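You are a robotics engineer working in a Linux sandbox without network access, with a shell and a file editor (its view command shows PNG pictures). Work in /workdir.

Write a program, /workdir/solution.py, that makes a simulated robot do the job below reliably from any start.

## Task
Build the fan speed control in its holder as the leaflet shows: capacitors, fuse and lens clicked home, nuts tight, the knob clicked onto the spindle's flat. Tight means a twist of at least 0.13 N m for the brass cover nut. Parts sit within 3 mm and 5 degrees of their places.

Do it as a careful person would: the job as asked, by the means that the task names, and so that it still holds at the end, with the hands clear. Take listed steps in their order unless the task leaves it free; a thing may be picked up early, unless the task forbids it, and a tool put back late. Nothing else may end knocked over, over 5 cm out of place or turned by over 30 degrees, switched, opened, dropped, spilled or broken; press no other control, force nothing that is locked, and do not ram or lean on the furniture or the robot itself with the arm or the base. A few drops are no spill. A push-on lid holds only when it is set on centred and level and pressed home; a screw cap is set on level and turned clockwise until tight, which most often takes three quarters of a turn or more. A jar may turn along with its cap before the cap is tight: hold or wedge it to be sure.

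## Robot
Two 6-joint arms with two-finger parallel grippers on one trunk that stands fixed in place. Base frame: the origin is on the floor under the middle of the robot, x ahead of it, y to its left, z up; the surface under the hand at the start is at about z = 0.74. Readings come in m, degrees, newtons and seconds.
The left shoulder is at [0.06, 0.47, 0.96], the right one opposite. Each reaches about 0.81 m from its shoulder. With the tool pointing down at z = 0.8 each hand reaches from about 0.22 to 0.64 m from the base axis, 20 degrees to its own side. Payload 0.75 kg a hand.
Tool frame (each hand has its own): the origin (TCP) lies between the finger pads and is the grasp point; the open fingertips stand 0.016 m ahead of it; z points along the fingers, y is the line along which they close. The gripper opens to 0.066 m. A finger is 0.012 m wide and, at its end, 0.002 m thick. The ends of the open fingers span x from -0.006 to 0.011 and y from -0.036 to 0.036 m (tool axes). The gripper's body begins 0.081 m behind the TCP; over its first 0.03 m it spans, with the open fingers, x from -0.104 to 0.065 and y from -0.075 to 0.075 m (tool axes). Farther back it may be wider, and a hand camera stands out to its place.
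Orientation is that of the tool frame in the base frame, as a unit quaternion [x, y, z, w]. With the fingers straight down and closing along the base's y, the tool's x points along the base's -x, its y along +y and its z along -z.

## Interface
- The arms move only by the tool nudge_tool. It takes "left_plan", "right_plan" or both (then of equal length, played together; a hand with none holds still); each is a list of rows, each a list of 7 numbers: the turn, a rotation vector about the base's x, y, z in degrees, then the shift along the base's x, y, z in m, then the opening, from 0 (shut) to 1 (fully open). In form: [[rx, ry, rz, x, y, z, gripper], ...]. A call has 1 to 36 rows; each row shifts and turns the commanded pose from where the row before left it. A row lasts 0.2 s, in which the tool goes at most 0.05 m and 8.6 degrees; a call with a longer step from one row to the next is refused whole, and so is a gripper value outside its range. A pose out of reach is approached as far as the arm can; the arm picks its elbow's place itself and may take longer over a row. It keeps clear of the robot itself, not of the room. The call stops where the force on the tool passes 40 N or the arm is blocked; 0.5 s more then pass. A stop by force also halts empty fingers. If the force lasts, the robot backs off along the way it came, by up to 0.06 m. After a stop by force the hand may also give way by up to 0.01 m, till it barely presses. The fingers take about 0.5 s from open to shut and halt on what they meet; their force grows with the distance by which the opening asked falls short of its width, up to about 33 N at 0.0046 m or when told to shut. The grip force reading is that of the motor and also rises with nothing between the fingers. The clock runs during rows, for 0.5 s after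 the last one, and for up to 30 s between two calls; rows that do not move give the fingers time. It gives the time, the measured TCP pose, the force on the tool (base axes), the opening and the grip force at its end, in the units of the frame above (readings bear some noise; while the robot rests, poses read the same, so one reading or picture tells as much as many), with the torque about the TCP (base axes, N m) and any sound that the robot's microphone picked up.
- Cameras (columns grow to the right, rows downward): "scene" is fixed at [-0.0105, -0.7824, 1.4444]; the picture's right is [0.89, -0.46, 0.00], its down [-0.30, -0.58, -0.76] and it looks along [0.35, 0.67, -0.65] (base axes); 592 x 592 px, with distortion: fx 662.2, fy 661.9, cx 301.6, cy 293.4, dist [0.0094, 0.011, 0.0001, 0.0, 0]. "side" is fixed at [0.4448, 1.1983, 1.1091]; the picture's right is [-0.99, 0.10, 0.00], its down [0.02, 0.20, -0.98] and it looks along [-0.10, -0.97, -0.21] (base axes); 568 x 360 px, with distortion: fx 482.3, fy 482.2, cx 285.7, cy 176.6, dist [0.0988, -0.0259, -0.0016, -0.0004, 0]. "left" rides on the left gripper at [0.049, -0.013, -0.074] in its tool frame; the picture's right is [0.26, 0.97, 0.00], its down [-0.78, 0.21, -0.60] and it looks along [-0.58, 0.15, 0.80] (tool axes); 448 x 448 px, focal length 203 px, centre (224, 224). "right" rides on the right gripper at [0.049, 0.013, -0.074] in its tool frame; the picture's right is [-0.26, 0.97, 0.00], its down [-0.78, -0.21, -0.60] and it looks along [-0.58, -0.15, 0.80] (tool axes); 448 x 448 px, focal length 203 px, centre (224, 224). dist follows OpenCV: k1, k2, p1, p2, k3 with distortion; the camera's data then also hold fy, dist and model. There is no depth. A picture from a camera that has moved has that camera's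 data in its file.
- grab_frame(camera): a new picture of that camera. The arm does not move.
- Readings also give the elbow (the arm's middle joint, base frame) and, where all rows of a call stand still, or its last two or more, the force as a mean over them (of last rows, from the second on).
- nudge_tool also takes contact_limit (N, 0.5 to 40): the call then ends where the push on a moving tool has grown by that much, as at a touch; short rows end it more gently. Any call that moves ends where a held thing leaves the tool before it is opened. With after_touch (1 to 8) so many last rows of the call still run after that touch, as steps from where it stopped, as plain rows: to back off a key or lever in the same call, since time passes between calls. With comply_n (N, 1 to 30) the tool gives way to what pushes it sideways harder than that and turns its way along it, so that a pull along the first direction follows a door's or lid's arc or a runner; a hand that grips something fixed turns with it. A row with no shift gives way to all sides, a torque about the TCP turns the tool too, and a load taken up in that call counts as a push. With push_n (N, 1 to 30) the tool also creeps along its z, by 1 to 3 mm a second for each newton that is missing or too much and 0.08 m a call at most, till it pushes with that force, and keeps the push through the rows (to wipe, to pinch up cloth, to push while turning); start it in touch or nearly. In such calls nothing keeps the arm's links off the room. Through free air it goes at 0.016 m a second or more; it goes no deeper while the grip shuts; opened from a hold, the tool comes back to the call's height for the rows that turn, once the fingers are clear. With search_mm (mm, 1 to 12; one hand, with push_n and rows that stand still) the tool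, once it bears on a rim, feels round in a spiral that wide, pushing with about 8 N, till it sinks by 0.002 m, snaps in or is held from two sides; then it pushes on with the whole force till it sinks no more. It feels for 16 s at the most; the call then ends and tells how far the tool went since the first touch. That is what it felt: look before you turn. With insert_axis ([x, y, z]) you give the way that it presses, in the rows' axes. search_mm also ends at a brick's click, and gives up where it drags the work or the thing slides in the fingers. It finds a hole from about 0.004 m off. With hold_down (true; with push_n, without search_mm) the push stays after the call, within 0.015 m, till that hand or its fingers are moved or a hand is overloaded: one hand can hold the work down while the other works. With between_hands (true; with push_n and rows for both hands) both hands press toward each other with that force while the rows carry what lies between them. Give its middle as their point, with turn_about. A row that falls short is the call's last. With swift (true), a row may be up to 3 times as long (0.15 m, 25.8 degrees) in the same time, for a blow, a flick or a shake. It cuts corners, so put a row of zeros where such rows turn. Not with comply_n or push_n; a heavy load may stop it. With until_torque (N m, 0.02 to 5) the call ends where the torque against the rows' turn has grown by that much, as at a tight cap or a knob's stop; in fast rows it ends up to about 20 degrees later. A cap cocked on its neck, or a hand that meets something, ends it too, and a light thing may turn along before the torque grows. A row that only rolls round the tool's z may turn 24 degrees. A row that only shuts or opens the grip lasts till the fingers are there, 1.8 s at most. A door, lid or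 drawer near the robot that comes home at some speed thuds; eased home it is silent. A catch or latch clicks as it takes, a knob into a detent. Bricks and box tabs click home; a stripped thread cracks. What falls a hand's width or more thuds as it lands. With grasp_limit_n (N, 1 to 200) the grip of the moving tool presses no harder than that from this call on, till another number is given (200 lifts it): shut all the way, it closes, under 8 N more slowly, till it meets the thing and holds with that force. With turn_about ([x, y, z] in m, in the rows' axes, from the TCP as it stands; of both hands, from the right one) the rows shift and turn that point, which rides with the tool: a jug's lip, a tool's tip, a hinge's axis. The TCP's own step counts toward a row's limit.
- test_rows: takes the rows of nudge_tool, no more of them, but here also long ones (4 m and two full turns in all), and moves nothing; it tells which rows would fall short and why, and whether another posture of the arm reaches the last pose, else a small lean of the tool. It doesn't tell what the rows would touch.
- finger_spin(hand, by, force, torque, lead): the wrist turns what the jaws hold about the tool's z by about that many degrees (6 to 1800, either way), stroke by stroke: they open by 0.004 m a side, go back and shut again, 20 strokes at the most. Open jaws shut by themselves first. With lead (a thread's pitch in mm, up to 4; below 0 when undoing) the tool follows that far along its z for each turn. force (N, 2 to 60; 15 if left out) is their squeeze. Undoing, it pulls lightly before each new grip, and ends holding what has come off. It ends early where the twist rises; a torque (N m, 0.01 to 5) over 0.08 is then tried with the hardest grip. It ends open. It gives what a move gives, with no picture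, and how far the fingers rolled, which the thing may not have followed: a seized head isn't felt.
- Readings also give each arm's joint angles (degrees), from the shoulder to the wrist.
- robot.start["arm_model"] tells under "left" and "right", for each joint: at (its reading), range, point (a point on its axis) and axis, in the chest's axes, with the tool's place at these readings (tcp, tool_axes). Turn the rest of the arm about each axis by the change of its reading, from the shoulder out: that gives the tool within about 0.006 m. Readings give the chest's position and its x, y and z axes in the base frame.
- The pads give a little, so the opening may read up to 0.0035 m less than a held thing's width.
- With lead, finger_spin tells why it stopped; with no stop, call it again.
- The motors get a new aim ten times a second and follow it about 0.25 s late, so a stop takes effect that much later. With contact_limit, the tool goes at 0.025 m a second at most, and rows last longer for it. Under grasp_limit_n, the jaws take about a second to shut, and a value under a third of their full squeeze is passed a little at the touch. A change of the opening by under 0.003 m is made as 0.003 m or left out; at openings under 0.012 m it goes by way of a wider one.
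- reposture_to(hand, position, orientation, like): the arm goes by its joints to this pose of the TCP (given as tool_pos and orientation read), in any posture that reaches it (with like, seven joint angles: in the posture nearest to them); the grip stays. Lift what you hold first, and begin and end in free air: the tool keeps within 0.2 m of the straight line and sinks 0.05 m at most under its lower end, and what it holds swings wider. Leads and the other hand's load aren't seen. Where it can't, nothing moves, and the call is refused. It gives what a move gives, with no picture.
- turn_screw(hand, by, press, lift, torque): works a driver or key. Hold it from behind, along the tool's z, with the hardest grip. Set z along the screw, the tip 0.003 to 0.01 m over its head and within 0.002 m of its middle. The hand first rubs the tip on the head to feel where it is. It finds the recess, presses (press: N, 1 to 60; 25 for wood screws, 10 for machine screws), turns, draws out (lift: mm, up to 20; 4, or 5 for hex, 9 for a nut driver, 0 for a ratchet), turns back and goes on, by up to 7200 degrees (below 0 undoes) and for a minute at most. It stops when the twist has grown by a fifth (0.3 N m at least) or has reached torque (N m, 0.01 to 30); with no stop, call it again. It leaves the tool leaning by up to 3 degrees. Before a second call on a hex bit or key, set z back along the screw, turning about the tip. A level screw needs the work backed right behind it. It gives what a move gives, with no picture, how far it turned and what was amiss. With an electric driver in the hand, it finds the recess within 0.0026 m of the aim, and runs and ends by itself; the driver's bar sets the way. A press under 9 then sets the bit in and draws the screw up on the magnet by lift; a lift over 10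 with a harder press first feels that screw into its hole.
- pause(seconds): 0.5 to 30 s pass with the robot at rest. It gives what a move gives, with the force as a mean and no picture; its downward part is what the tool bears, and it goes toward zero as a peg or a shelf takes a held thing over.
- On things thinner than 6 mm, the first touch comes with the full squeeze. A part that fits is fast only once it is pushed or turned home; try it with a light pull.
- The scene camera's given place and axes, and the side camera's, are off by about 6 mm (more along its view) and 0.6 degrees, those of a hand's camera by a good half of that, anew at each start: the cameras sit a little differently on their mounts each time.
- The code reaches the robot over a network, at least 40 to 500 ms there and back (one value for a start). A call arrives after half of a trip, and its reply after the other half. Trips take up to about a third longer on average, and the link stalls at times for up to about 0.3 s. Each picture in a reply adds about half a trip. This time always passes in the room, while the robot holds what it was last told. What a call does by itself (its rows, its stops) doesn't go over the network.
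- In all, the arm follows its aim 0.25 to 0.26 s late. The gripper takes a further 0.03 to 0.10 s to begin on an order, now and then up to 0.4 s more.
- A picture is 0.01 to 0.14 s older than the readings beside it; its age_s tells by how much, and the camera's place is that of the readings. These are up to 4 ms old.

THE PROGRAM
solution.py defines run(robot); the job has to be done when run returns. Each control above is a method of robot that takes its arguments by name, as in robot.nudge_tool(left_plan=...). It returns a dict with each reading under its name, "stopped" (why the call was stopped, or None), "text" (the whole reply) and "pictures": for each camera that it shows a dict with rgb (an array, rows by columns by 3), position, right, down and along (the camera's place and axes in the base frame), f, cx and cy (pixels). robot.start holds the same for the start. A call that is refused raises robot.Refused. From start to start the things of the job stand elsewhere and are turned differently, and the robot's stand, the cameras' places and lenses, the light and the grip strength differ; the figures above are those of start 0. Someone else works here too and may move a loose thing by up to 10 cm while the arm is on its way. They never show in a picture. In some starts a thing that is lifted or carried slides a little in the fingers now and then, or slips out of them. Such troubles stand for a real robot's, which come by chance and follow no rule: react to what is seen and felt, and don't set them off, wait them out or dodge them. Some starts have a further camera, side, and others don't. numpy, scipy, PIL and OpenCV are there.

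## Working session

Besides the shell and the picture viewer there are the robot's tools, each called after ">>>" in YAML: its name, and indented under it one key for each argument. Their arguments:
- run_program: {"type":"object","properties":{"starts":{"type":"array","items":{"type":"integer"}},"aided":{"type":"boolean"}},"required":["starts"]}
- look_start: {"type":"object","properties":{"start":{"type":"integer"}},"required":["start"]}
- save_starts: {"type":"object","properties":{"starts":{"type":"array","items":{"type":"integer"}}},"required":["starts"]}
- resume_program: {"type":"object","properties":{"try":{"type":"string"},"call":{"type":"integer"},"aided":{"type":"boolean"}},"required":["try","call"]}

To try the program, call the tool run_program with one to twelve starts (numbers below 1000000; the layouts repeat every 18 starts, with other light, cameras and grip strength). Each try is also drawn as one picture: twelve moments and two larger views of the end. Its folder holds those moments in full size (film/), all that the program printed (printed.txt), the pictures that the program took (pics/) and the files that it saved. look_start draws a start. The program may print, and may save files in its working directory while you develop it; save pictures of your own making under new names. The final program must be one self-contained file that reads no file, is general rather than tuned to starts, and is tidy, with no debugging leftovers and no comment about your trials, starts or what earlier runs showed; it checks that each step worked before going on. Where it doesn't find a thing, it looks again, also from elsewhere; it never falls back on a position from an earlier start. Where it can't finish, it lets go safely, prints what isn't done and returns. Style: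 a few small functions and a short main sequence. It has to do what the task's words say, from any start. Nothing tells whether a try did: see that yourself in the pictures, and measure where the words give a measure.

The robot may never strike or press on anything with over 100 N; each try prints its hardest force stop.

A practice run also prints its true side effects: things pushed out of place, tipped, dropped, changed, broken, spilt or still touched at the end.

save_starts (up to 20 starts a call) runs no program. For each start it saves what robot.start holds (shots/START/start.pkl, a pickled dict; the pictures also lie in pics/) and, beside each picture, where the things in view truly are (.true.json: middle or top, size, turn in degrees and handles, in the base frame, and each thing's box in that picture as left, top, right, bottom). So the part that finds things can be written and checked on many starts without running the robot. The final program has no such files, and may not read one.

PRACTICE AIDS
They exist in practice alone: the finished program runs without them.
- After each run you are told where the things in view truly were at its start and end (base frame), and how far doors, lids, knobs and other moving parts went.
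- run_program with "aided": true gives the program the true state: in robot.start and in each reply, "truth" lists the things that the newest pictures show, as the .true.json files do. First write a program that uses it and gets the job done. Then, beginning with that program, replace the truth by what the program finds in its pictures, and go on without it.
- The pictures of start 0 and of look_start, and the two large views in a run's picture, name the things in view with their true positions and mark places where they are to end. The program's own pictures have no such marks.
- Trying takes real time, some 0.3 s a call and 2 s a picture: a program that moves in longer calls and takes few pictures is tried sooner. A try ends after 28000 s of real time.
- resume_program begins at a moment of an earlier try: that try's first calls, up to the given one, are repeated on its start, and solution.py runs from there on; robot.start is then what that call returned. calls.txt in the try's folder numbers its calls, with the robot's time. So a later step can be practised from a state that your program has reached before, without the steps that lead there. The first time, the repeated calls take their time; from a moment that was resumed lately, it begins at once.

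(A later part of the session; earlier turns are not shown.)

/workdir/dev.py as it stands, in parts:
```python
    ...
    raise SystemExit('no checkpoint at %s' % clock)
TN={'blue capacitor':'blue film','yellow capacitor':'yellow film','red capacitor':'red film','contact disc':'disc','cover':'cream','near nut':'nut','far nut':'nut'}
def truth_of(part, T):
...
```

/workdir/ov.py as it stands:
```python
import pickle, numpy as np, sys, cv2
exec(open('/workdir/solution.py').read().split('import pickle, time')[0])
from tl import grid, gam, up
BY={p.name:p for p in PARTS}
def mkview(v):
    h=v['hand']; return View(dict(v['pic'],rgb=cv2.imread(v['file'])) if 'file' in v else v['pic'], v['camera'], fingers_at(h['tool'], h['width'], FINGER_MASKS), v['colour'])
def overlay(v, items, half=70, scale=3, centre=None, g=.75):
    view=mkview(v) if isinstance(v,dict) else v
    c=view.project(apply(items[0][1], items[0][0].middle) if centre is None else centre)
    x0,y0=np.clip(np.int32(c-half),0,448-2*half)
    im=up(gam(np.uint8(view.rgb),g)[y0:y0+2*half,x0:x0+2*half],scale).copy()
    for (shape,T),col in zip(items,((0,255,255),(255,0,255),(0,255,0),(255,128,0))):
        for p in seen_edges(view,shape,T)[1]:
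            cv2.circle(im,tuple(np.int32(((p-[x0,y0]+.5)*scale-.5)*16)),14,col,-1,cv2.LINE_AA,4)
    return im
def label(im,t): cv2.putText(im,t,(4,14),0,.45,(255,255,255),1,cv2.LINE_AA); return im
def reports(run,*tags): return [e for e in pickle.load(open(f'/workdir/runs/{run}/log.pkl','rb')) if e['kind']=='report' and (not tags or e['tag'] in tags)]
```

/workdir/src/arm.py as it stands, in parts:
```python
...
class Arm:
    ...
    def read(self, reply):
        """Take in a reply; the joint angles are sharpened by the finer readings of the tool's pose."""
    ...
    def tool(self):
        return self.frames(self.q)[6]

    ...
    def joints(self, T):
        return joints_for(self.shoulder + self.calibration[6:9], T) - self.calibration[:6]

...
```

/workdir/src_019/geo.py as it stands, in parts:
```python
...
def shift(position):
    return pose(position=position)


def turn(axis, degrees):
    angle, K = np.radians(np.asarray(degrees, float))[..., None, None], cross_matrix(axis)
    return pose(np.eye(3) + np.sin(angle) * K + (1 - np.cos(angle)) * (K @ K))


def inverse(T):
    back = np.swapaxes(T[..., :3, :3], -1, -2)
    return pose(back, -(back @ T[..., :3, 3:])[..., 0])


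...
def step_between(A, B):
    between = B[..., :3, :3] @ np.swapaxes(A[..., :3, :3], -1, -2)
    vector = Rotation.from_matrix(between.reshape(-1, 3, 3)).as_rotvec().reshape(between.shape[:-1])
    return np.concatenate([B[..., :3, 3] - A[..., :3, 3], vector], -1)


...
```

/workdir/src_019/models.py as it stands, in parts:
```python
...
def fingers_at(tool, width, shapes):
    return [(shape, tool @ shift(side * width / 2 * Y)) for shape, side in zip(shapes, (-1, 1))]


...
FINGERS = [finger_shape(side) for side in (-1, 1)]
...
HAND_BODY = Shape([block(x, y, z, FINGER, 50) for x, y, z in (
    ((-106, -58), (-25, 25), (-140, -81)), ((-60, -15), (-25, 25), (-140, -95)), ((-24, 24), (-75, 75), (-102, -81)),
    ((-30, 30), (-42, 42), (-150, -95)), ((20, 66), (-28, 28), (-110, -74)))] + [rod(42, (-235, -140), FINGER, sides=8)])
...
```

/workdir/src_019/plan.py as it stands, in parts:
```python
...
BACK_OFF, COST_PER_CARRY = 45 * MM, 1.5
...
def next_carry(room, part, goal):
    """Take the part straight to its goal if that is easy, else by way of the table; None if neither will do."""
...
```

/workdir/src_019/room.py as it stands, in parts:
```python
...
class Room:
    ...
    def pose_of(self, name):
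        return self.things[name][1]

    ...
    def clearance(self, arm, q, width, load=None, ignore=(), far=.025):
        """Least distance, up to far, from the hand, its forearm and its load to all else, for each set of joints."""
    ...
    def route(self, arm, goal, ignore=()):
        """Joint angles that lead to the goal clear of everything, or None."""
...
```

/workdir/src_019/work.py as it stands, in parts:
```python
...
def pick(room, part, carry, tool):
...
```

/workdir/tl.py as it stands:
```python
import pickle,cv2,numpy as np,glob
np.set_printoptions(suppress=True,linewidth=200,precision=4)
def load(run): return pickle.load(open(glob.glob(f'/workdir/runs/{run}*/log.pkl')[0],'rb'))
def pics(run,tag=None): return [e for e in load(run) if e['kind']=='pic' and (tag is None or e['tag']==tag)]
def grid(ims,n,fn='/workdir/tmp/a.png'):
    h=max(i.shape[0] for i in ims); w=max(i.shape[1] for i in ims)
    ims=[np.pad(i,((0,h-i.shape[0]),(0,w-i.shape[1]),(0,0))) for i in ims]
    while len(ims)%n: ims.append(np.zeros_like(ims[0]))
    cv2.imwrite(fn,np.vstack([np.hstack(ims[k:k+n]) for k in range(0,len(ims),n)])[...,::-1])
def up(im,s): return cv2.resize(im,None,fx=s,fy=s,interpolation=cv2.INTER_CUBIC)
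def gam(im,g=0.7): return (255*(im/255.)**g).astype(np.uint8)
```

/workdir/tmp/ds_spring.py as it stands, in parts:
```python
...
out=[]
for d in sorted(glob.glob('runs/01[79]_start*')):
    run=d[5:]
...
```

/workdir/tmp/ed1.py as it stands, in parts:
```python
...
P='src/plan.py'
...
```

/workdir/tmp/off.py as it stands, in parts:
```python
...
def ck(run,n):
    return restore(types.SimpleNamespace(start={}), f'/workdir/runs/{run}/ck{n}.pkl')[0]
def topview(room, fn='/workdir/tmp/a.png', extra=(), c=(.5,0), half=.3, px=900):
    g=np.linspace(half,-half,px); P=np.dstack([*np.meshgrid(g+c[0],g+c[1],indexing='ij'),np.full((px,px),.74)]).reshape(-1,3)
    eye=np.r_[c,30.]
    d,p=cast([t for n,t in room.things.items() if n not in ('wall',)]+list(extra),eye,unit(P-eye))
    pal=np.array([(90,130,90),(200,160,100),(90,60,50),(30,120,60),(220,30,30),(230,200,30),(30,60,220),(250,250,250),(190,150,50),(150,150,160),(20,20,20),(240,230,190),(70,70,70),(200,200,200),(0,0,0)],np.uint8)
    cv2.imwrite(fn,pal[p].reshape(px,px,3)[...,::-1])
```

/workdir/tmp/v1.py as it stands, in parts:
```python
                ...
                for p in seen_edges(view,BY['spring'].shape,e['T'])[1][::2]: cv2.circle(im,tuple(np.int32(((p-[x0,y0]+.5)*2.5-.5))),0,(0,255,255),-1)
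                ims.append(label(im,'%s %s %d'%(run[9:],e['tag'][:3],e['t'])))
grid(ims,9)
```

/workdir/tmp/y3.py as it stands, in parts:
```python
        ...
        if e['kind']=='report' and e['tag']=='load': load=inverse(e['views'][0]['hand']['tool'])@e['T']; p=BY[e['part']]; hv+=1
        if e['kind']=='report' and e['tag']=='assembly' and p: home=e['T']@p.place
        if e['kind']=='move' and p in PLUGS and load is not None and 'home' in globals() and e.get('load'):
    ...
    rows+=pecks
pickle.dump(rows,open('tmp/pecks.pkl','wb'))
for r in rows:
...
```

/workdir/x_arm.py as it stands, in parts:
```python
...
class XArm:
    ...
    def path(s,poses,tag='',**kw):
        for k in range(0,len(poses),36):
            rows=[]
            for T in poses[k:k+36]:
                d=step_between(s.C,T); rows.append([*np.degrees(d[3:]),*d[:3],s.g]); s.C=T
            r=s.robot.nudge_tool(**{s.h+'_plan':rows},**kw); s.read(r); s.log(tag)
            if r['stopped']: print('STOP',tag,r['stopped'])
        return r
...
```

```bash
cd /workdir; cat > tmp/y4.py <<'E'
from tl import *
rows=pickle.load(open('tmp/pecks.pkl','rb'))
keys={}
for r in rows: keys.setdefault((r['run'],r['name']),[]).append(r)
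ims=[]
for k,rs in keys.items():
    if len(rs)<11: continue
    im=np.full((330,330,3),255,np.uint8); P=lambda p:(int(165+p[0]*45),int(165-p[1]*45))
    for g in range(-3,4): cv2.line(im,P((g,-4)),P((g,4)),(220,)*3); cv2.line(im,P((-4,g)),P((4,g)),(220,)*3)
    hv=sorted({r['hv'] for r in rs})
    for r in rs:
        col=[(200,0,0),(0,0,220),(0,150,0),(150,0,150),(0,150,150),(150,150,0),(90,90,90),(0,0,0)][hv.index(r['hv'])%8]
        pts=[P(p) for p in r['pos']]
        for a,b in zip(pts,pts[1:]): cv2.line(im,a,b,col,1,cv2.LINE_AA)
        cv2.circle(im,pts[0],7 if r['snap'] else 3,col,-1 if len(pts)>1 else 1,cv2.LINE_AA)
    yaw=np.mean([r['pos'][0][3:] for r in rs],0)
    cv2.putText(im,'%s %s %d'%(k[0],k[1][:6],len(rs)),(4,14),0,.45,(0,0,0),1,cv2.LINE_AA)
    cv2.putText(im,str(yaw.round(1)),(4,30),0,.45,(0,0,0),1,cv2.LINE_AA)
    ims.append(im)
grid(ims,3)
E
./py tmp/y4.py; cat tmp/e11.py | head -60; grep -v -E "stroke" runs/013_start0/printed.txt | head -30 | cut -c1-260
```

```text
def raw(arm, rows, **o):
    r = arm.robot.nudge_tool(**{f'{arm.side}_plan': [list(x) + [arm.opening / FULL_WIDTH] for x in rows]}, **o); arm.read(r); return r
def seat1(room, arm, part, place):
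    home = line_up(room, arm, part, place)
    held = arm.load[1]; tool = home @ inverse(held); tip = held[:3, 3]
    off = lambda: mmdeg(step_between(home, arm.tool @ held))
    report('hover', off()); checkpoint(room, 'hover', part.name)
    t = CLOCK[0]
    r = raw(arm, [[0] * 6] * 3, push_n=part.press or 8, search_mm=3, insert_axis=[0, 0, -1])
    print('   ', [l for l in r['text'].split('\n') if not re.match('(left|right)[_ ]|clock|chest', l)])
    report('searched', CLOCK[0] - t, off(), arm.force)
    arm.aim, arm.anchored = arm.q, False
    see_load(room, arm, part)
    report('by eye', mmdeg(step_between(home, arm.tool @ arm.load[1])))
    let_go(room, arm, part)
    arm.anchor()
    report('after', [(t['centre'], t['yaw'], t['tilt']) for t in truth(part.name.split()[-2:][0] + ' ') + truth('control base')], view=arm.look())
    room.fitted.add(part.name)
def run(robot):
    t0 = time.time()
    room = Room(robot)
    try:
        get_to_know(room); print('real', time.time() - t0); checkpoint(room, 'known')
        for part in PARTS[:4]:
            try:
                for n in range(4):
                    locate(room, part)
                    c = next_carry(room, part, room.pose_of('base') @ part.place)
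                    report('carry', part.name, c.arm.side, c.width * 1e3, describe(c.pick), describe(c.target @ c.grasp), c.last)
                    pick(room, part, c)
                    if c.last:
                        seat1(room, c.arm, part, inverse(room.pose_of('base')) @ c.target); break
                    put(room, c.arm, part, c.target)
            except Setback as e:
                report('SETBACK', str(e))
                if any(a.load for a in room.arms): break
            checkpoint(room, 'done', part.name)
    except Exception: traceback.print_exc(file=__import__('sys').stdout)
    finally:
        dump(); print('real', time.time() - t0)
    print('\n' * 40)
   70 calibration right 9 [ 0.02  0.19  0.23 -0.96 -2.    1.97  0.    0.    1.38  0.85 -0.26 -0.37 -0.01  0.06  0.07]
  165 calibration left 9 [-0.23 -0.33  0.11 -0.91 -1.36  0.76  5.96  0.12 -1.66  0.47  0.03 -0.4  -0.05 -0.12 -0.01]
  191 find cover [(0.6, 0.58)]
  191 find contact disc [(0.48, 1.03)]
  191 find knob [(0.59, 0.6)]
  191 find blue capacitor [(0.74, 0.96)]
  191 find yellow capacitor [(0.69, 0.97)]
  191 find red capacitor [(0.61, 0.51)]
  191 find fuse [(0.64, 0.73)]
  191 find near nut [(0.61, 0.74), (0.58, 0.71)]
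  191 find far nut [(0.59, 0.71)]
  191 find spindle [(0.53, 0.29)]
  191 find lens [(0.71, 0.58)]
  191 find spring [(0.59, 0.42)]
real 274.7553071975708
  191 CK 80 known
  239 inspect blue capacitor 3 0.67 0.87
  239 carry blue capacitor right 33.6 h-157 t7 top h90 t8 top False
  254 approach blue capacitor 0.78 [-0.09 -0.39 -0.33 -0.1   0.33  0.13]
  259 at grasp [ 0.31  0.17  0.74  0.   -0.25  0.04]
  261 gripped 32.8 33.6
  263 load blue capacitor 0.8 [ 0.67 -0.54 -0.34  0.17  1.44  0.19]
  271 load blue capacitor 0.76 [-0.86  0.37  3.64  0.2   0.55  0.11]
  275 put [ 0.73 -1.18  0.14 -0.14  0.07 -0.11]
  291 inspect blue capacitor 3 0.69 0.82
  291 carry blue capacitor right 33.6 h90 t53 low h0 t38 top True
  301 approach blue capacitor 0.83 [ 0.67  1.02 -0.13  0.66  0.08 -0.15]
  307 at grasp [-0.15 -0.23  0.64  0.07 -0.07 -0.34]
  309 gripped 32.8 33.6
  311 load blue capacitor 0.85 [-0.15 -0.18  0.3  -0.58 -0.4  -0.29]
```

View /workdir/tmp/a.png

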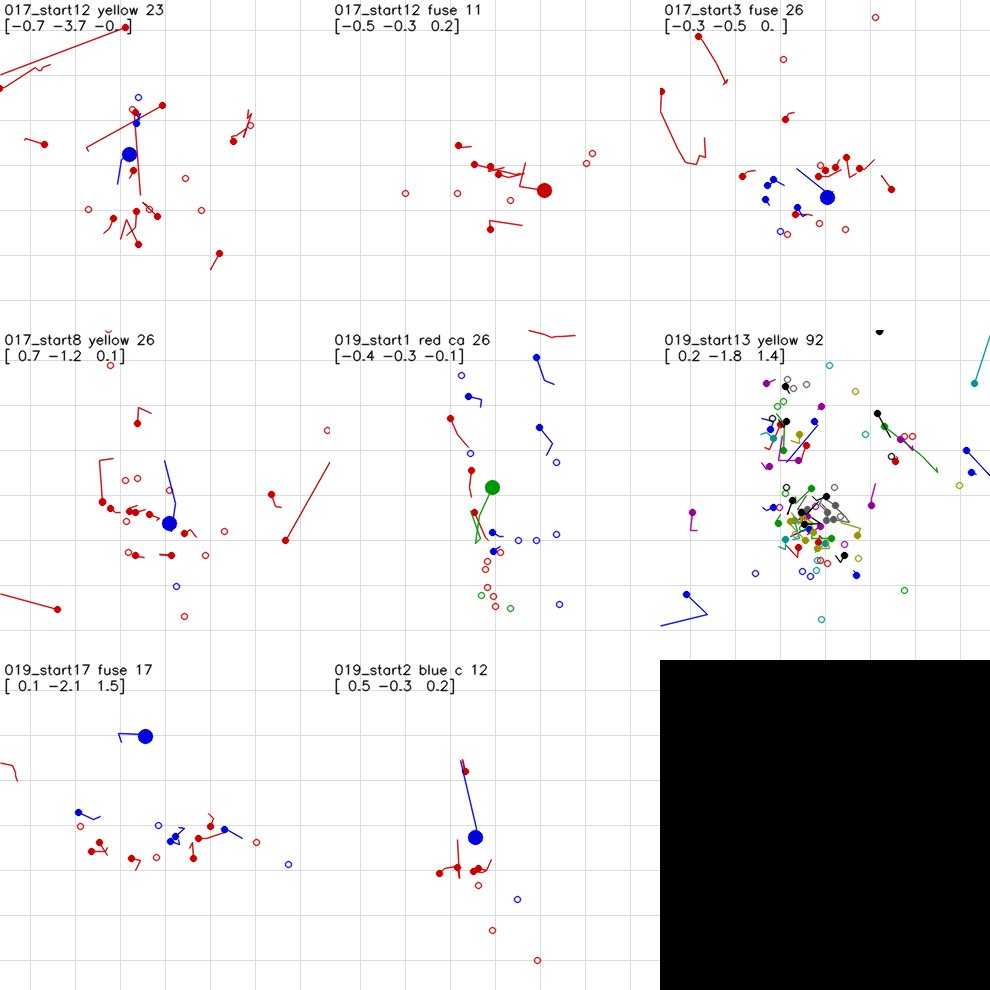

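```bash
cd /workdir; for s in 0 1 4; do grep -A4 -E " hover " runs/013_start$s/printed.txt | grep -v CK | cut -c1-330; done
```

```text
  340 hover [ 1.18  0.47  8.45 -0.15 -0.23 -0.22]
   new key the right tool went since the first touch [0.0052, 0.006, -0.0065]
   new key stopped in row 3 (right hand) it sank and bears again, or is held from two sides; the commanded pose is now the measured one
  343 STOPPED stopped in row 3 (right hand): it sank and bears again, or is held from two sides; the commanded pose is now the measured one
    ['the right tool went since the first touch: [0.0052, 0.006, -0.0065]', 'stopped in row 3 (right hand): it sank and bears again, or is held from two sides; the commanded pose is now the measured one']
  306 hover [ 0.01 -0.19  7.33 -0.05 -0.03  0.16]
   new key the left tool went since the first touch [0.0012, 0.0008, -0.0062]
   new key stopped in row 3 (left hand) it sank and bears again, or is held from two sides; the commanded pose is now the measured one
  316 SOUND ['heard: snap']
  316 STOPPED stopped in row 3 (left hand): it sank and bears again, or is held from two sides; the commanded pose is now the measured one
--
  472 hover [-0.43 -1.05  8.08 -0.6   0.33 -0.  ]
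  484 SOUND ['heard: snap']
  484 STOPPED stopped in row 3 (left hand): it sank and bears again, or is held from two sides; the commanded pose is now the measured one
    ['the left tool went since the first touch: [-0.0003, 0.0026, -0.0063]', 'heard: snap', 'stopped in row 3 (left hand): it sank and bears again, or is held from two sides; the commanded pose is now the measured one']
  484 searched 11.5 [-0.25 -0.14  0.22 -3.48 -0.12 -0.86] [-3.7  1.9  1.9]
--
  623 hover [-0.17  1.22  6.53  0.23 -0.91 -0.39]
  629 SOUND ['heard: snap']
  629 STOPPED stopped in row 3 (left hand): it sank and bears again, or is held from two sides; the commanded pose is now the measured one
    ['the left tool went since the first touch: [0.0004, -0.0016, -0.0059]', 'heard: snap', 'stopped in row 3 (left hand): it sank and bears again, or is held from two sides; the commanded pose is now the measured one']
  629 searched 5.9 [ 1.82 -0.77 -2.71 -1.18 -4.87  0.88] [-3.3  2.7  2.5]
--
  776 hover [-0.07  0.22  7.03 -0.48  0.1   0.31]
  780 STOPPED stopped in row 3 (left hand): it sank and bears again, or is held from two sides; the commanded pose is now the measured one
    ['the left tool went since the first touch: [0.0048, -0.001, -0.0071]', 'stopped in row 3 (left hand): it sank and bears again, or is held from two sides; the commanded pose is now the measured one']
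  780 searched 4.4 [ 9.91 -5.13 -4.19 -3.75 -1.36  0.41] [-1.1  0.1  1.1]
  780 load fuse 0.79 [-0.55  0.    2.63 -0.21  5.29  0.44]
  321 hover [ 0.45 -0.83  7.1  -0.03  0.28  0.12]
   new key the left tool went since the first touch [-0.0022, 0.0054, -0.0006]
    ['the left tool went since the first touch: [-0.0022, 0.0054, -0.0006]']
  339 searched 17.5 [-0.49  2.06  5.3  -2.14 -1.87 -2.87] [ 1.4 -7.  11.5]
  339 load blue capacitor 0.76 [-0.36  0.06  0.03  0.38 -0.93  0.3 ]
--
  473 hover [0.04 0.36 7.97 0.1  0.19 0.27]
    ['the left tool went since the first touch: [0.0, 0.0011, -0.0034]']
  490 searched 17.4 [ 0.83 -0.38  2.73 -1.23 -0.9  -0.78] [-10.6   5.6  13.7]
  490 load yellow capacitor 0.7 [ 0.02 -0.03  0.15  0.17  0.2  -0.17]
  490 by eye [ 0.86 -0.51  2.65 -1.43 -0.87 -0.54]
--
  559 hover [ 0.33  0.02  8.07 -0.19  0.27 -0.1 ]
   new key stopped in row 3 (left hand) it sank and bears again, or is held from two sides; the commanded pose is now the measured one
  565 STOPPED stopped in row 3 (left hand): it sank and bears again, or is held from two sides; the commanded pose is now the measured one
    ['the left tool went since the first touch: [-0.0026, 0.0033, -0.0051]', 'stopped in row 3 (left hand): it sank and bears again, or is held from two sides; the commanded pose is now the measured one']
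  565 searched 5.7 [-1.94  3.4  -1.22 -0.51 -1.25 -0.47] [-0.9  2.7  1.6]
```

```bash
cd /workdir; cat > tmp/y5.py <<'E'
from ov import *
import glob,os
np.set_printoptions(suppress=True,linewidth=200,precision=1)
pecks=pickle.load(open('tmp/pecks.pkl','rb'))
TN={'blue capacitor':'blue film','yellow capacitor':'yellow film','red capacitor':'red film','fuse':'fuse'}
out=[]
for d in sorted(glob.glob('runs/01[79]_start*')):
    if not os.path.exists(d+'/log.pkl'): continue
    R=reports(d[5:],'load','assembly'); hv=0; prev=None
    for e in R:
        if e['tag']=='load': hv+=1; prev=e
        elif prev and prev['t']==e['t'] and prev['part'] in TN:
            ps=[r for r in pecks if r['run']==d[5:] and r['hv']==hv]
            if not ps: continue
            p=BY[prev['part']]; tr=e['views'][0]['truth']; tr=tr['things'] if isinstance(tr,dict) else tr
            a=[t for t in tr if TN[p.name] in t['name']]; b=[t for t in tr if 'control base' in t['name']]
            if not a or not b: continue
            a,b=a[0],b[0]
            home=e['T']@p.place; H=min((home@t for t in p.twins),key=lambda H:np.linalg.norm(step_between(H,prev['T'])[3:]))
            bel=step_between(H@shift(p.shape.middle),prev['T']@shift(p.shape.middle))*np.repeat([1e3,57.3],3)
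            ty=(a['yaw']-b['yaw']+45)%90-45
            off=(turn(Z,-(b['yaw']+90))[:3,:3]@(np.array(a['centre'])-b['centre'])-p.place[:3,3])[:2]*1e3
            z=ps[0]['tool'][:3,2]
            out.append((len(ps),ps[-1]['snap'],d[5:],p.name[:4],ps[0]['side'][0],round(np.degrees(np.arctan2(z[1],z[0]))),off-bel[:2],ty-bel[5],np.mean([r['pos'][0][5] for r in ps]),b['yaw']))
for o in sorted(out,key=lambda o:o[0]): print(*o[:7],'yawerr %.1f  used %.1f'%o[7:9],o[9])
E
./py tmp/y5.py
```

```text
1 True 017_start0 blue r 1 [-1.4  0.5] yawerr 0.1  used 0.0 -90.0
1 True 017_start3 blue r 1 [-0.6  0.3] yawerr 0.6  used -0.0 -90.0
1 True 017_start4 blue l -1 [-0.9  0.3] yawerr 0.3  used -0.2 -90.0
1 True 017_start8 blue r 0 [-0.6  0.1] yawerr 0.2  used 0.0 -90.0
1 True 017_start8 fuse l -90 [-1.   0.5] yawerr -0.0  used -0.1 -90.0
1 True 019_start1 blue l 1 [-0.9  0.3] yawerr 0.8  used -0.2 -90.0
1 True 019_start11 red  r 0 [-0.   0.5] yawerr 0.1  used -0.3 -90.0
1 True 019_start14 yell r 88 [0.1 0.4] yawerr -0.9  used 0.1 -90.0
1 True 019_start17 blue r 0 [0.2 0.1] yawerr 0.0  used 0.2 -90.0
1 True 019_start17 yell r 89 [-1.6 -0.4] yawerr 0.9  used -0.1 -90.0
1 True 019_start9 yell l -91 [-0.4  0.4] yawerr -0.7  used -0.3 -90.0
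1 True 019_start9 red  l -1 [-0.2  0.3] yawerr -0.1  used -0.2 -90.0
2 True 017_start0 red  r 1 [-0.8 -1.1] yawerr 0.4  used -0.2 -90.0
2 True 017_start1 red  l 1 [-1.1 -0.8] yawerr 0.3  used 0.1 -90.0
2 True 017_start12 blue r 0 [-0.3 -0.2] yawerr 0.5  used -0.0 -90.0
2 True 017_start16 fuse l -90 [-1.5 -1.1] yawerr 0.5  used 0.1 -90.0
2 True 017_start3 red  r 2 [-1.  -0.2] yawerr -0.2  used 0.3 -90.0
2 True 017_start8 yell l -90 [-0.7 -0.2] yawerr 0.1  used -0.1 -90.0
2 True 019_start10 blue r 1 [-0.6 -0.2] yawerr 1.2  used 0.1 -90.0
2 True 019_start10 yell r 89 [-1.1 -0.8] yawerr 0.5  used -0.4 -90.0
2 True 019_start14 fuse l -91 [-0.4 -1.1] yawerr 0.9  used -0.2 -90.0
2 True 019_start2 blue l 1 [ 0.2 -0. ] yawerr 0.6  used 0.2 -90.0
2 True 019_start2 yell l -88 [-1.5 -1. ] yawerr 1.1  used -0.2 -90.0
2 True 019_start6 blue r 1 [-0.1  0.2] yawerr -0.5  used -0.1 -90.0
2 True 019_start6 red  r 1 [-0.9  0.2] yawerr -0.5  used -0.2 -90.0
2 True 019_start6 fuse l -89 [-0.3 -1.5] yawerr 0.1  used -0.3 -90.0
2 True 019_start7 blue l 0 [-1.6  0.1] yawerr 0.2  used -0.1 -90.0
2 True 019_start9 fuse l -90 [0.3 1.3] yawerr 0.5  used -0.1 -90.0
3 True 017_start1 blue l 0 [-0.4  0.7] yawerr 1.4  used 0.0 -90.0
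3 True 017_start1 yell l -88 [ 0.4 -0.4] yawerr -0.3  used 0.0 -89.0
3 True 017_start1 fuse l -90 [-0.7  1.6] yawerr 0.7  used -0.0 -90.0
3 True 017_start12 yell r 88 [-0.  -0.9] yawerr 0.2  used 0.0 -90.0
3 True 017_start12 red  r 1 [ 0.4 -0.5] yawerr 0.4  used 0.4 -90.0
3 True 017_start16 yell r 90 [-0.6  0.5] yawerr -0.0  used -0.1 -90.0
3 True 017_start16 red  r 1 [1.4 0.7] yawerr -0.1  used -0.0 -90.0
3 True 017_start3 yell r 91 [-0.2 -1.2] yawerr -0.1  used 0.3 -90.0
3 True 017_start4 yell r 91 [-1.6  0.8] yawerr 0.9  used 0.2 -90.0
3 True 019_start1 yell l -89 [-1.   0.1] yawerr 0.7  used 0.1 -90.0
3 True 019_start1 red  l 1 [0.9 0.5] yawerr 0.9  used 0.2 -90.0
3 True 019_start1 fuse l -89 [-1.   0.4] yawerr 1.0  used -0.2 -90.0
3 True 019_start10 fuse l -90 [-0.5 -1. ] yawerr 0.3  used -0.2 -90.0
3 True 019_start14 red  r -2 [1.  0.3] yawerr 0.0  used -0.1 -91.0
3 True 019_start2 red  l 1 [0.3 0.1] yawerr 0.1  used 0.1 -90.0
3 True 019_start5 blue r -1 [ 0.8 -0.2] yawerr -0.2  used -0.2 -90.0
3 True 019_start5 red  l -2 [0.7 0.3] yawerr 0.7  used -0.0 -90.0
3 True 019_start5 fuse l -91 [-0.9 -0.5] yawerr 0.2  used -0.3 -90.0
3 True 019_start7 yell l -89 [-0.6  0.2] yawerr 1.0  used 0.0 -90.0
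4 True 019_start10 red  r -1 [ 0.3 -0.1] yawerr -1.3  used -0.2 -90.0
4 True 019_start15 yell l -89 [-0.7  0. ] yawerr 0.1  used -0.3 -90.0
4 True 019_start7 red  l -1 [-0.3  0.8] yawerr -0.8  used -0.1 -89.0
5 True 017_start16 blue l 0 [-0.1  0.1] yawerr 0.1  used 0.0 -90.0
5 True 017_start4 red  l 1 [-0.6 -0.5] yawerr 1.0  used 0.2 -90.0
5 True 017_start8 red  r 0 [-1.2 -1.1] yawerr 0.1  used -0.0 -90.0
5 True 019_start11 blue l 0 [-0.5  0.6] yawerr 0.5  used -0.1 -90.0
5 True 019_start13 blue l -2 [0.9 0. ] yawerr 0.0  used -1.2 -90.0
5 True 019_start15 blue l -90 [ 1.1 -1.2] yawerr -1.1  used -0.1 -90.0
5 True 019_start15 red  r 1 [-1.  -0.3] yawerr 0.2  used -0.0 -90.0
5 True 019_start17 red  r -1 [ 1.2 -0.7] yawerr -0.3  used 0.0 -90.0
5 True 019_start5 yell l -92 [-1.1 -1. ] yawerr 1.1  used 0.0 -91.0
5 True 019_start6 yell r 91 [-0.3  1.3] yawerr -0.0  used -0.2 -90.0
5 True 019_start7 fuse l -89 [-1.4  0.7] yawerr 0.1  used -0.2 -90.0
5 True 019_start9 blue l -89 [ 1.  -1.3] yawerr -0.5  used 0.1 -90.0
6 True 017_start0 fuse l -89 [-1.4 -1.2] yawerr 1.1  used 0.1 -90.0
6 True 017_start3 fuse l -89 [-1.7 -0.6] yawerr 1.2  used -0.0 -90.0
6 True 017_start4 fuse l -88 [-1.7  1.5] yawerr 1.0  used 0.1 -90.0
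6 True 019_start2 fuse l -89 [-2.   0.2] yawerr 0.0  used -0.1 -90.0
7 True 017_start0 yell l -89 [-0.7 -1.4] yawerr 0.6  used 0.2 -90.0
7 True 019_start11 fuse l -90 [-0.2 -5.3] yawerr 0.2  used 0.3 -90.0
7 True 019_start17 fuse l -88 [-0.6  0.3] yawerr -0.3  used 1.5 -90.0
8 True 019_start14 blue r -2 [0.2 0.1] yawerr -0.4  used -0.0 -90.0
9 True 019_start11 yell l -89 [ 0.1 -0.1] yawerr 0.8  used 0.2 -90.0
10 False 019_start1 red  l 0 [0.2 0.7] yawerr 0.9  used 0.1 -90.0
10 False 019_start13 yell l -86 [-1.6  0.4] yawerr 0.5  used 1.4 -90.0
10 False 019_start13 yell l -85 [-0.9 -0.5] yawerr 0.4  used 1.6 -90.0
10 False 019_start13 yell l -86 [-0.1 -0.5] yawerr 0.6  used 1.6 -90.0
10 False 019_start13 yell l -86 [-0.6 -1.6] yawerr 0.1  used 1.4 -90.0
10 False 019_start17 fuse l -88 [-0.5 -0.5] yawerr -0.1  used 1.6 -90.0
10 False 019_start2 blue l 1 [-0.2 -0.2] yawerr -0.2  used 0.2 -90.0
11 True 017_start12 fuse l -89 [-1.6 -1.9] yawerr 0.2  used 0.2 -90.0
13 False 019_start1 red  l 0 [ 0.6 -0.2] yawerr 0.1  used -0.2 -90.0
13 False 019_start13 yell l -85 [-0.1 -0.2] yawerr -0.3  used 1.5 -89.0
13 False 019_start13 yell l -85 [-0.4 -1.3] yawerr -0.6  used 1.4 -89.0
13 False 019_start13 yell l -86 [-0.7 -1.1] yawerr -0.2  used 1.4 -89.0
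13 False 019_start13 yell l -86 [-0.4 -0.7] yawerr -0.2  used 1.4 -89.0
20 False 017_start12 yell r 87 [0.4 2.9] yawerr -0.5  used -0.0 -89.0
20 False 017_start3 fuse l -89 [-0.7  0.1] yawerr 0.2  used 0.0 -89.0
24 False 017_start8 yell l -90 [-0.4 -1.3] yawerr 0.4  used 0.2 -90.0
```

```bash
cd /workdir; cat tmp/off.py; cat tmp/t3.py; awk '$1+0>=750 && $1+0<=800' runs/019_start15/printed.txt | cut -c1-150;  grep -B3 "no free way" runs/019_start7/printed.txt | cut -c1-150
```

```text
import sys, types
src=open('/workdir/solution.py').read()
exec(src)
from tl import grid, gam, up
BY={p.name:p for p in PARTS}
def ck(run,n):
    return restore(types.SimpleNamespace(start={}), f'/workdir/runs/{run}/ck{n}.pkl')[0]
def topview(room, fn='/workdir/tmp/a.png', extra=(), c=(.5,0), half=.3, px=900):
    g=np.linspace(half,-half,px); P=np.dstack([*np.meshgrid(g+c[0],g+c[1],indexing='ij'),np.full((px,px),.74)]).reshape(-1,3)
    eye=np.r_[c,30.]
    d,p=cast([t for n,t in room.things.items() if n not in ('wall',)]+list(extra),eye,unit(P-eye))
    pal=np.array([(90,130,90),(200,160,100),(90,60,50),(30,120,60),(220,30,30),(230,200,30),(30,60,220),(250,250,250),(190,150,50),(150,150,160),(20,20,20),(240,230,190),(70,70,70),(200,200,200),(0,0,0)],np.uint8)
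    cv2.imwrite(fn,pal[p].reshape(px,px,3)[...,::-1])
exec(open('tmp/off.py').read())
import glob, time, json
def report(*a, **k): pass
KEY={'blue capacitor':'blue film','yellow capacitor':'yellow film','red capacitor':'red film','fuse':'fuse','contact disc':'disc','spindle':'spindle','spring':'spring','cover':'cream','near nut':'nut','far nut':'nut','lens':'lens','knob':'knob'}
class Fake:
    def __init__(s,k): s.start=pickle.load(open(f'/workdir/shots/{k}/start.pkl','rb'))
def layout(k,rng):
    room=Room(Fake(k)); tr=json.load(open(f'/workdir/shots/{k%18}/pics/000_scene.true.json'))['things']
    get=lambda n:[t for t in tr if n in t['name']]
    b=get('control base')[0]['centre']; room.things['base']=(FIXTURE,shift([*b[:2],BASE_Z]))
    l=get('leaflet')
    if l: l=l[0]['centre']; room.things['leaflet']=(LEAFLET,shift([l[0]-.062,l[1],.74]))
    room.things['wall']=(WALL,shift([b[0]+.09,0,.74]))
    t=get('board')[0]; room.things['tray']=(TRAY,shift([*t['centre'][:2],TRAY_Z])@turn(Z,t['yaw']+90))
    g=CHART; room.inland=np.minimum(g[...,0]-b[0]+.17,np.minimum(g[...,1]-b[1]+.55,.55-g[...,1]))
    for p in PARTS:
        ts=get(KEY[p.name])
        if len(ts)<=(p.name=='far nut'): continue
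        t=ts[p.name=='far nut']
        z=.752 if t['foot_top_z'][0]>.749 else .74
        rest=p.rests[0] if (t['tilt']>60)==(p.rests[0][2,2]<.5) or len(p.rests)==1 else p.rests[1]
        yaw=t['yaw']+90+180*rng.integers(2) if p.name=='cover' else rng.uniform(0,360)
        c=np.r_[t['centre'][:2],z]
        for n in range(300):
            T=p.resting(turn(Z,yaw)@rest,c+np.r_[rng.normal(size=2)*n*1e-4,0])
            if min(sh.distance(apply(inverse(U)@T,p.shape.skin_points)).min() for sh,U in room.things.values())>-2e-4: break
        room.things[p.name]=(p.shape,T)
    return room
def go(room, arm, T):
    q=arm.joints(T); ok=room.route(arm,q) is not None; arm.q=q; return '' if ok else ' NOROUTE'
def simulate(room):
    B=room.pose_of('base'); print(B[:2,3])
    for a in room.arms: a.q=a.joints(hand_pose([.26,.42*a.sign,1.02],-15*a.sign))
    for p in PARTS:
        if p.name in room.things:
            t=time.time(); out=[]
            for n in range(5):
                riders=lying_on(room,p); q=p
                c=None if riders else next_carry(room,p,B@p.place)
                if c is None:
                    for q in riders or [p,*loose_beside(room,p,.025)]:
                        c=any_carry(room,q)
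                        if c: break
                    else: out.append('FAIL'); break
                    out.append('ASIDE '+q.name)
                a=c.arm; a.opening=max(c.opening,.045); r=go(room,a,c.pick@shift(-BACK_OFF*Z))
                a.q=a.joints(shift(lift_for(q)*Z)@c.pick); a.load=(q.shape,inverse(c.grasp)); a.width=c.width; del room.things[q.name]
                try: target=c.target if c.target is not None else free_stop(room,a,q)
                except Setback: out.append('NOSTOP'); a.load=None; break
                r+=go(room,a,shift((q.entry+.0245 if c.last else .025)*Z)@target@c.grasp)
                if c.last and n<1 and '-s' in sys.argv:
                    try: free_stop(room,a,q)
                    except Setback: r+=' nostop'
                a.load=None; a.q=a.joints(target@c.grasp@shift(-BACK_OFF*Z))
                out.append(f'{c.arm.side[0]} w{c.width*1e3:.0f}+{(c.opening-c.width)*1e3:.0f} [{describe(c.pick)}]>[{describe(target@c.grasp)}]'+(' q2=%.0f'%c.arm.joints(target@c.grasp)[2] if c.last else '')+r)
                room.things[q.name]=(q.shape,target)
                if c.last: break
            else: out.append('FAIL')
            room.things[p.name]=(p.shape,B@p.place)
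            if p in NUTS:
                try: a,tools=sweep_for(room,p); out.append('sweep %s %d %s'%(a.side[0],len(tools)*5,describe(tools[0])))
                except Setback: out.append('FAIL sweep')
            print(p.name[:8].ljust(8),'%.1fs'%(time.time()-t),' | '.join(out),flush=True)
        room.things[p.name]=(p.shape,B@p.place); room.fitted.add(p.name)
for arg in sys.argv[1:]:
    if arg[0]=='-': continue
    print('==',arg,end=' ')
    if '_' in arg:
        n=[l.split()[2] for l in open(f'runs/{arg}/printed.txt') if 'CK' in l and 'known' in l][0]
        simulate(ck(arg,n))
    else: simulate(layout(int(arg),np.random.default_rng(int(arg))))
  752 CK 247 done red capacitor
  770 inspect fuse 3 0.68 0.76
  770 carry fuse right 33.7 h-31 t0 low h75 t0 low False
  770 SETBACK no free way for the right arm
  770 CK 253 setback
  796 inspect fuse 3 0.74 0.72
  796 carry fuse right 33.7 h-81 t0 low h75 t0 low False
  796 SETBACK no free way for the right arm
  796 CK 259 setback
 1033 stroke [-0.27 -1.01 -0.01 -0.76 -0.32 -0.12]
 1035 gripped 32.8 33.7
 1037 load fuse 1 [0.64 0.71 0.81] [ 0.51 -0.07  0.29 -0.   -0.    0.12]
Setback: no free way for the right arm.
 1037 SETBACK no free way for the right arm
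--
 1109 stroke [ 0.08  0.41  0.27 -0.07 -0.27  0.11]
 1110 gripped 32.8 33.7
 1113 load fuse 1 [0.76 0.76 0.76] [-0.02 -0.22 -0.01 -0.04  0.   -0.2 ]
Setback: no free way for the right arm.
 1113 SETBACK no free way for the right arm
```

```bash
cd /workdir; ./mk dev.py; cat > tmp/r1.py <<'E'
exec(open('tmp/off.py').read())
room=ck('019_start15',253); p=BY['fuse']
print(room.pose_of('fuse')); 
c=next_carry(room,p,room.pose_of('base')@p.place); arm=c.arm
print(arm.side,arm.q,[ (a.side,a.q,a.tool[:3,3]) for a in room.arms], c.opening)
arm.opening=max(c.opening,.045)
goal=arm.joints(c.pick@shift(-BACK_OFF*Z)); print(goal, room.clearance(arm,np.array([arm.q,goal]),arm.opening))
for n in room.things:
    print(n, room.clearance(arm,np.array([arm.q,goal]),arm.opening,ignore=[k for k in room.things if k!=n]))
print(room.route(arm,goal) is not None)
topview(room,extra=[(HAND_BODY,c.pick@shift(-BACK_OFF*Z))]+fingers_at(c.pick@shift(-BACK_OFF*Z),arm.opening,FINGERS),c=(.45,-.1))
room=ck('019_start7',[l.split()[2] for l in open('runs/019_start7/printed.txt') if 'CK' in l and 'setback' in l][0])
print([(a.side,a.q,a.tool[:3,3],a.load is not None) for a in room.arms])
E
./py tmp/r1.py; grep -E "carry fuse" runs/019_start7/printed.txt
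```

```text
2041 solution.py
[[ 0.929  -0.0042  0.3699  0.5853]
 [ 0.3699  0.0025 -0.929  -0.3072]
 [ 0.0029  1.      0.0038  0.7462]
 [ 0.      0.      0.      1.    ]]
right [ 23.0868  37.1313  93.6184 -32.3805  33.183   68.1985] [('right', array([ 23.0868,  37.1313,  93.6184, -32.3805,  33.183 ,  68.1985]), array([ 0.5667, -0.3148,  0.7883])), ('left', array([-13.209 , -27.0954, 123.3166,   1.3542,  86.7431,   2.5788]), array([0.2615, 0.4214, 1.0214]))] 0.0537
[16.4285 49.8421 60.0765 -0.1252 71.4142 89.8617] [0.0155 0.0088]
stand [0.025 0.025]
base [0.025 0.025]
leaflet [0.0193 0.0088]
wall [0.025  0.0236]
table [0.025 0.025]
tray [0.025 0.025]
cover [0.025 0.025]
contact disc [0.025 0.025]
knob [0.025 0.025]
fuse [0.0196 0.025 ]
near nut [0.025 0.025]
far nut [0.025 0.025]
spindle [0.025 0.025]
lens [0.025 0.025]
spring [0.0155 0.025 ]
blue capacitor [0.025 0.025]
yellow capacitor [0.025 0.025]
red capacitor [0.025 0.025]
False
[('right', array([ 13.6884, -28.811 , 124.8966,   1.9633,  85.2795,  -4.4182]), array([ 0.259 , -0.4199,  1.0191]), False), ('left', array([ -66.088 ,   48.1907,   86.0091,   81.1916,   40.0349, -119.3179]), array([ 0.4112, -0.0129,  0.7847]), False)]
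 1010 carry fuse right 33.7 h4 t21 top h90 t23 top False
 1085 carry fuse right 33.7 h-14 t29 low h90 t38 low False
 1150 carry fuse right 20.9 h-105 t8 top h75 t8 top False
 1217 carry fuse left 25.6 h-14 t53 low h-90 t38 top True
```

View /workdir/tmp/a.png

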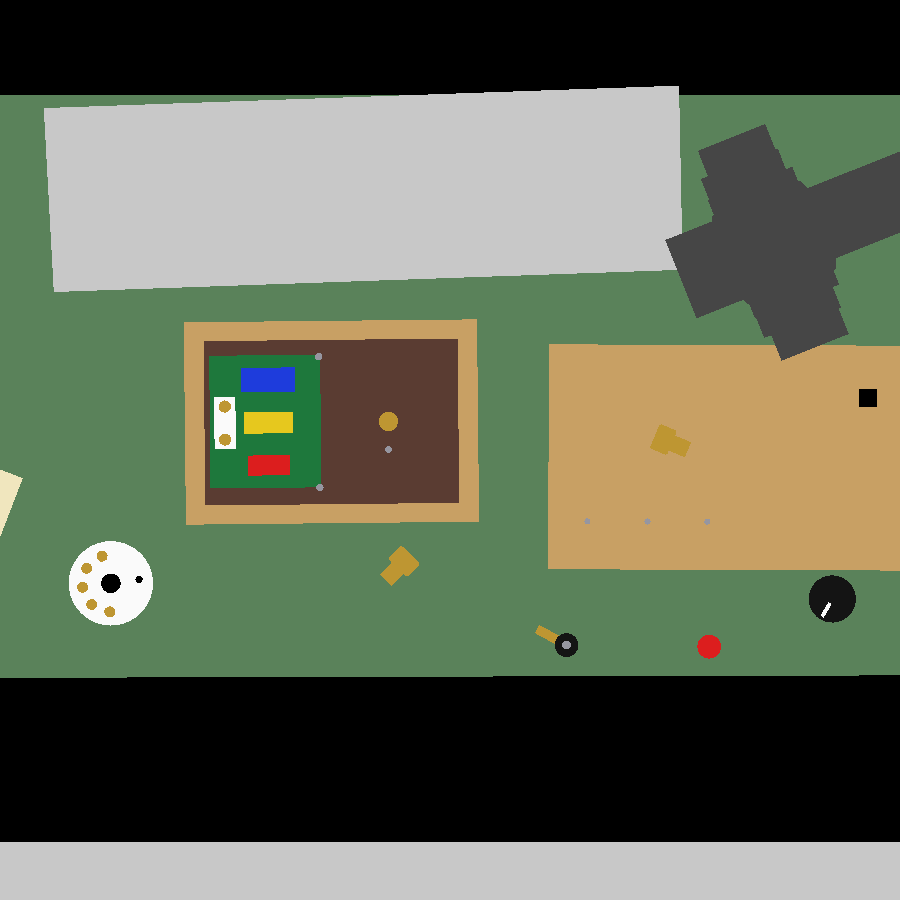

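```bash
cd /workdir; cat > tmp/s1.py <<'E'
from ov import *
import glob,os
for d in sorted(glob.glob('runs/019_start*')):
    R=reports(d[5:]); last=None; out=[]; started=False; cur=''
    for e in R:
        v=e['views'][0] if 'views' in e else e
        tr=v.get('truth')
        if not tr: continue
        tr=tr['things'] if isinstance(tr,dict) else tr
        cur=(e.get('part') or cur)
        if e['tag']=='placed' and cur=='spindle': started=True
        if not started: continue
        s=[t for t in tr if 'spindle' in t['name'] and 'disc' not in t['name'] and 'knob' not in t['name']]; b=[t for t in tr if 'control base' in t['name']]; k=[t for t in tr if 'knob' in t['name']]
        if s:
            key=(s[0]['yaw'],s[0]['tilt'],b[0]['yaw'] if b else None)
            if e['tag']=='placed' and cur=='spindle':
                out.append('[seen %.1f]'%np.degrees(np.arctan2(*(inverse(e['things']['base'])@e['T'])[[1,0],0])))
            if last is None or key[:2]!=last[:2]: out.append('%d %s/%s: %d t%d (b%s)'%(e['t'],e['tag'],cur[:6],*key))
            last=key
    print(d[5:],'; '.join(out))
E
./py tmp/s1.py; grep -E "spindle|knob" runs/019_start2/printed.txt | tail -12 | cut -c1-220
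```

```text
019_start1 [seen 1.6]; 1439 placed/spindl: -89 t0 (b-90.0); 2423 nut/near n: -87 t0 (b-90.0); 2495 nut/near n: -88 t0 (b-91.0); 2791 nut/far nu: -87 t0 (b-90.0); 2909 nut/far nu: -89 t0 (b-90.0); 3027 nut/far nu: -90 t0 (b-90.0); 3146 nut/far nu: -91 t0 (b-90.0); 3203 nut/far nu: -92 t0 (b-91.0); 3229 nut/far nu: -91 t0 (b-91.0); 3344 nut/far nu: -90 t0 (b-90.0); 3373 nut/far nu: -91 t0 (b-91.0); 3419 nut/far nu: -90 t0 (b-91.0)
019_start10 [seen -2.7]; 944 placed/spindl: -93 t0 (b-90.0); 1062 assembly/spring: -94 t0 (b-90.0); 1654 nut/near n: -95 t0 (b-91.0); 1696 nut/near n: -94 t0 (b-90.0); 1734 nut/near n: -95 t0 (b-91.0)
019_start11 [seen 3.0]; 1250 placed/spindl: -88 t0 (b-90.0); 1351 assembly/spring: -87 t0 (b-90.0); 2106 nut/near n: -88 t0 (b-91.0); 2336 nut/near n: -87 t0 (b-91.0); 2386 nut/near n: -88 t0 (b-91.0); 2499 nut/near n: -87 t0 (b-91.0); 2646 nut/far nu: -86 t0 (b-90.0); 2661 nut/far nu: -87 t0 (b-90.0); 2708 nut/far nu: -86 t0 (b-90.0); 2770 nut/far nu: -87 t0 (b-90.0); 3110 nut/far nu: -88 t0 (b-90.0); 3194 nut/far nu: -87 t0 (b-91.0)
019_start13 
019_start14 [seen -7.8]; 1338 placed/spindl: -98 t0 (b-90.0); 1377 load/spindl: -98 t1 (b-90.0); 1380 load/spindl: -89 t1 (b-90.0); 1418 assembly/spindl: -85 t0 (b-90.0); [seen 4.6]; 1996 nut/near n: -86 t0 (b-91.0); 2240 nut/near n: -85 t0 (b-90.0); 2262 nut/near n: -86 t0 (b-90.0); 2314 nut/near n: -87 t0 (b-91.0); 2325 nut/near n: -86 t0 (b-90.0); 2357 nut/near n: -87 t0 (b-91.0); 2935 nut/far nu: -86 t0 (b-90.0); 3570 nut/far nu: -85 t0 (b-91.0); 3709 nut/far nu: -84 t0 (b-91.0); 3813 nut/far nu: -85 t0 (b-91.0); 3923 inspect/knob: -84 t0 (b-90.0)
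019_start15 
019_start17 [seen -1.0]; 1505 placed/spindl: -90 t0 (b-90.0); 1575 load/spring: -91 t0 (b-90.0); 1608 assembly/spring: -93 t0 (b-90.0); 1942 nut/near n: -94 t0 (b-90.0); 2228 nut/near n: -95 t0 (b-91.0); 2245 nut/near n: -94 t0 (b-91.0); 2879 nut/far nu: -95 t0 (b-90.0)
019_start2 [seen 0.3]; 1491 placed/spindl: -88 t0 (b-90.0); 1740 load/cover: -88 t2 (b-90.0); 1881 inspect/cover: -87 t0 (b-90.0); 2743 inspect/far nu: -86 t0 (b-91.0); 2895 nut/far nu: -85 t0 (b-90.0); 3291 nut/far nu: -86 t0 (b-91.0); 3363 nut/far nu: -85 t0 (b-91.0); 3710 nut/far nu: -84 t0 (b-91.0); 3926 nut/far nu: -83 t0 (b-91.0)
019_start5 [seen 1.0]; 1178 placed/spindl: -90 t0 (b-90.0); 1686 nut/near n: -91 t0 (b-90.0); 1729 nut/near n: -90 t0 (b-90.0); 1974 nut/near n: -91 t0 (b-90.0); 2920 nut/far nu: -92 t0 (b-91.0)
019_start6 [seen -0.2]; 1213 placed/spindl: -90 t0 (b-90.0); 1925 nut/near n: -91 t0 (b-91.0); 2268 nut/far nu: -90 t0 (b-90.0); 2507 nut/far nu: -91 t0 (b-91.0); 2709 inspect/knob: -90 t0 (b-90.0)
019_start7 [seen -0.5]; 1548 placed/spindl: -90 t0 (b-90.0)
019_start9 [seen -0.2]; 1114 placed/spindl: -90 t0 (b-90.0); 1264 load/spring: -90 t2 (b-90.0); 1368 assembly/spring: -97 t0 (b-90.0)
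 1451 load spindle 0 [0.46 0.5  0.5 ] [-0.  0. -0. -0. -0.  0.]
 1463 load spindle 0 [0.58 0.6  0.6 ] [-0.  0. -0. -0. -0.  0.]
 1491 placed spindle [0.68 0.68 0.5  0.54 0.68 0.68 0.59] [ 0.47  0.09  0.14 -0.33  0.33  0.31] ([0.523, -0.008, 0.791], -88.0, 0)
 1491 off spindle 0.7 0.1 0.56
 1491 CK 505 done spindle
 4105 inspect knob 3 0.67 0.59
 4105 carry knob right 31.4 h139 t23 top h11 t23 top True
 4112 approach knob 0.69 [-0.56 -0.3  -0.39  0.   -0.01 -0.12]
 4134 load knob 1 [0.48 0.69 0.76] [-0.18 -0.44 -0.1  -0.48  0.    0.15]
 4151 load knob 1 [0.39 0.54 0.56] [ 0.2   0.63  0.1   0.16 -0.    0.47]
 4163 load knob 0 [0.66 0.68 0.68] [-0.  0.  0.  0.  0.  0.]
 4183 CK 1626 done knob
```

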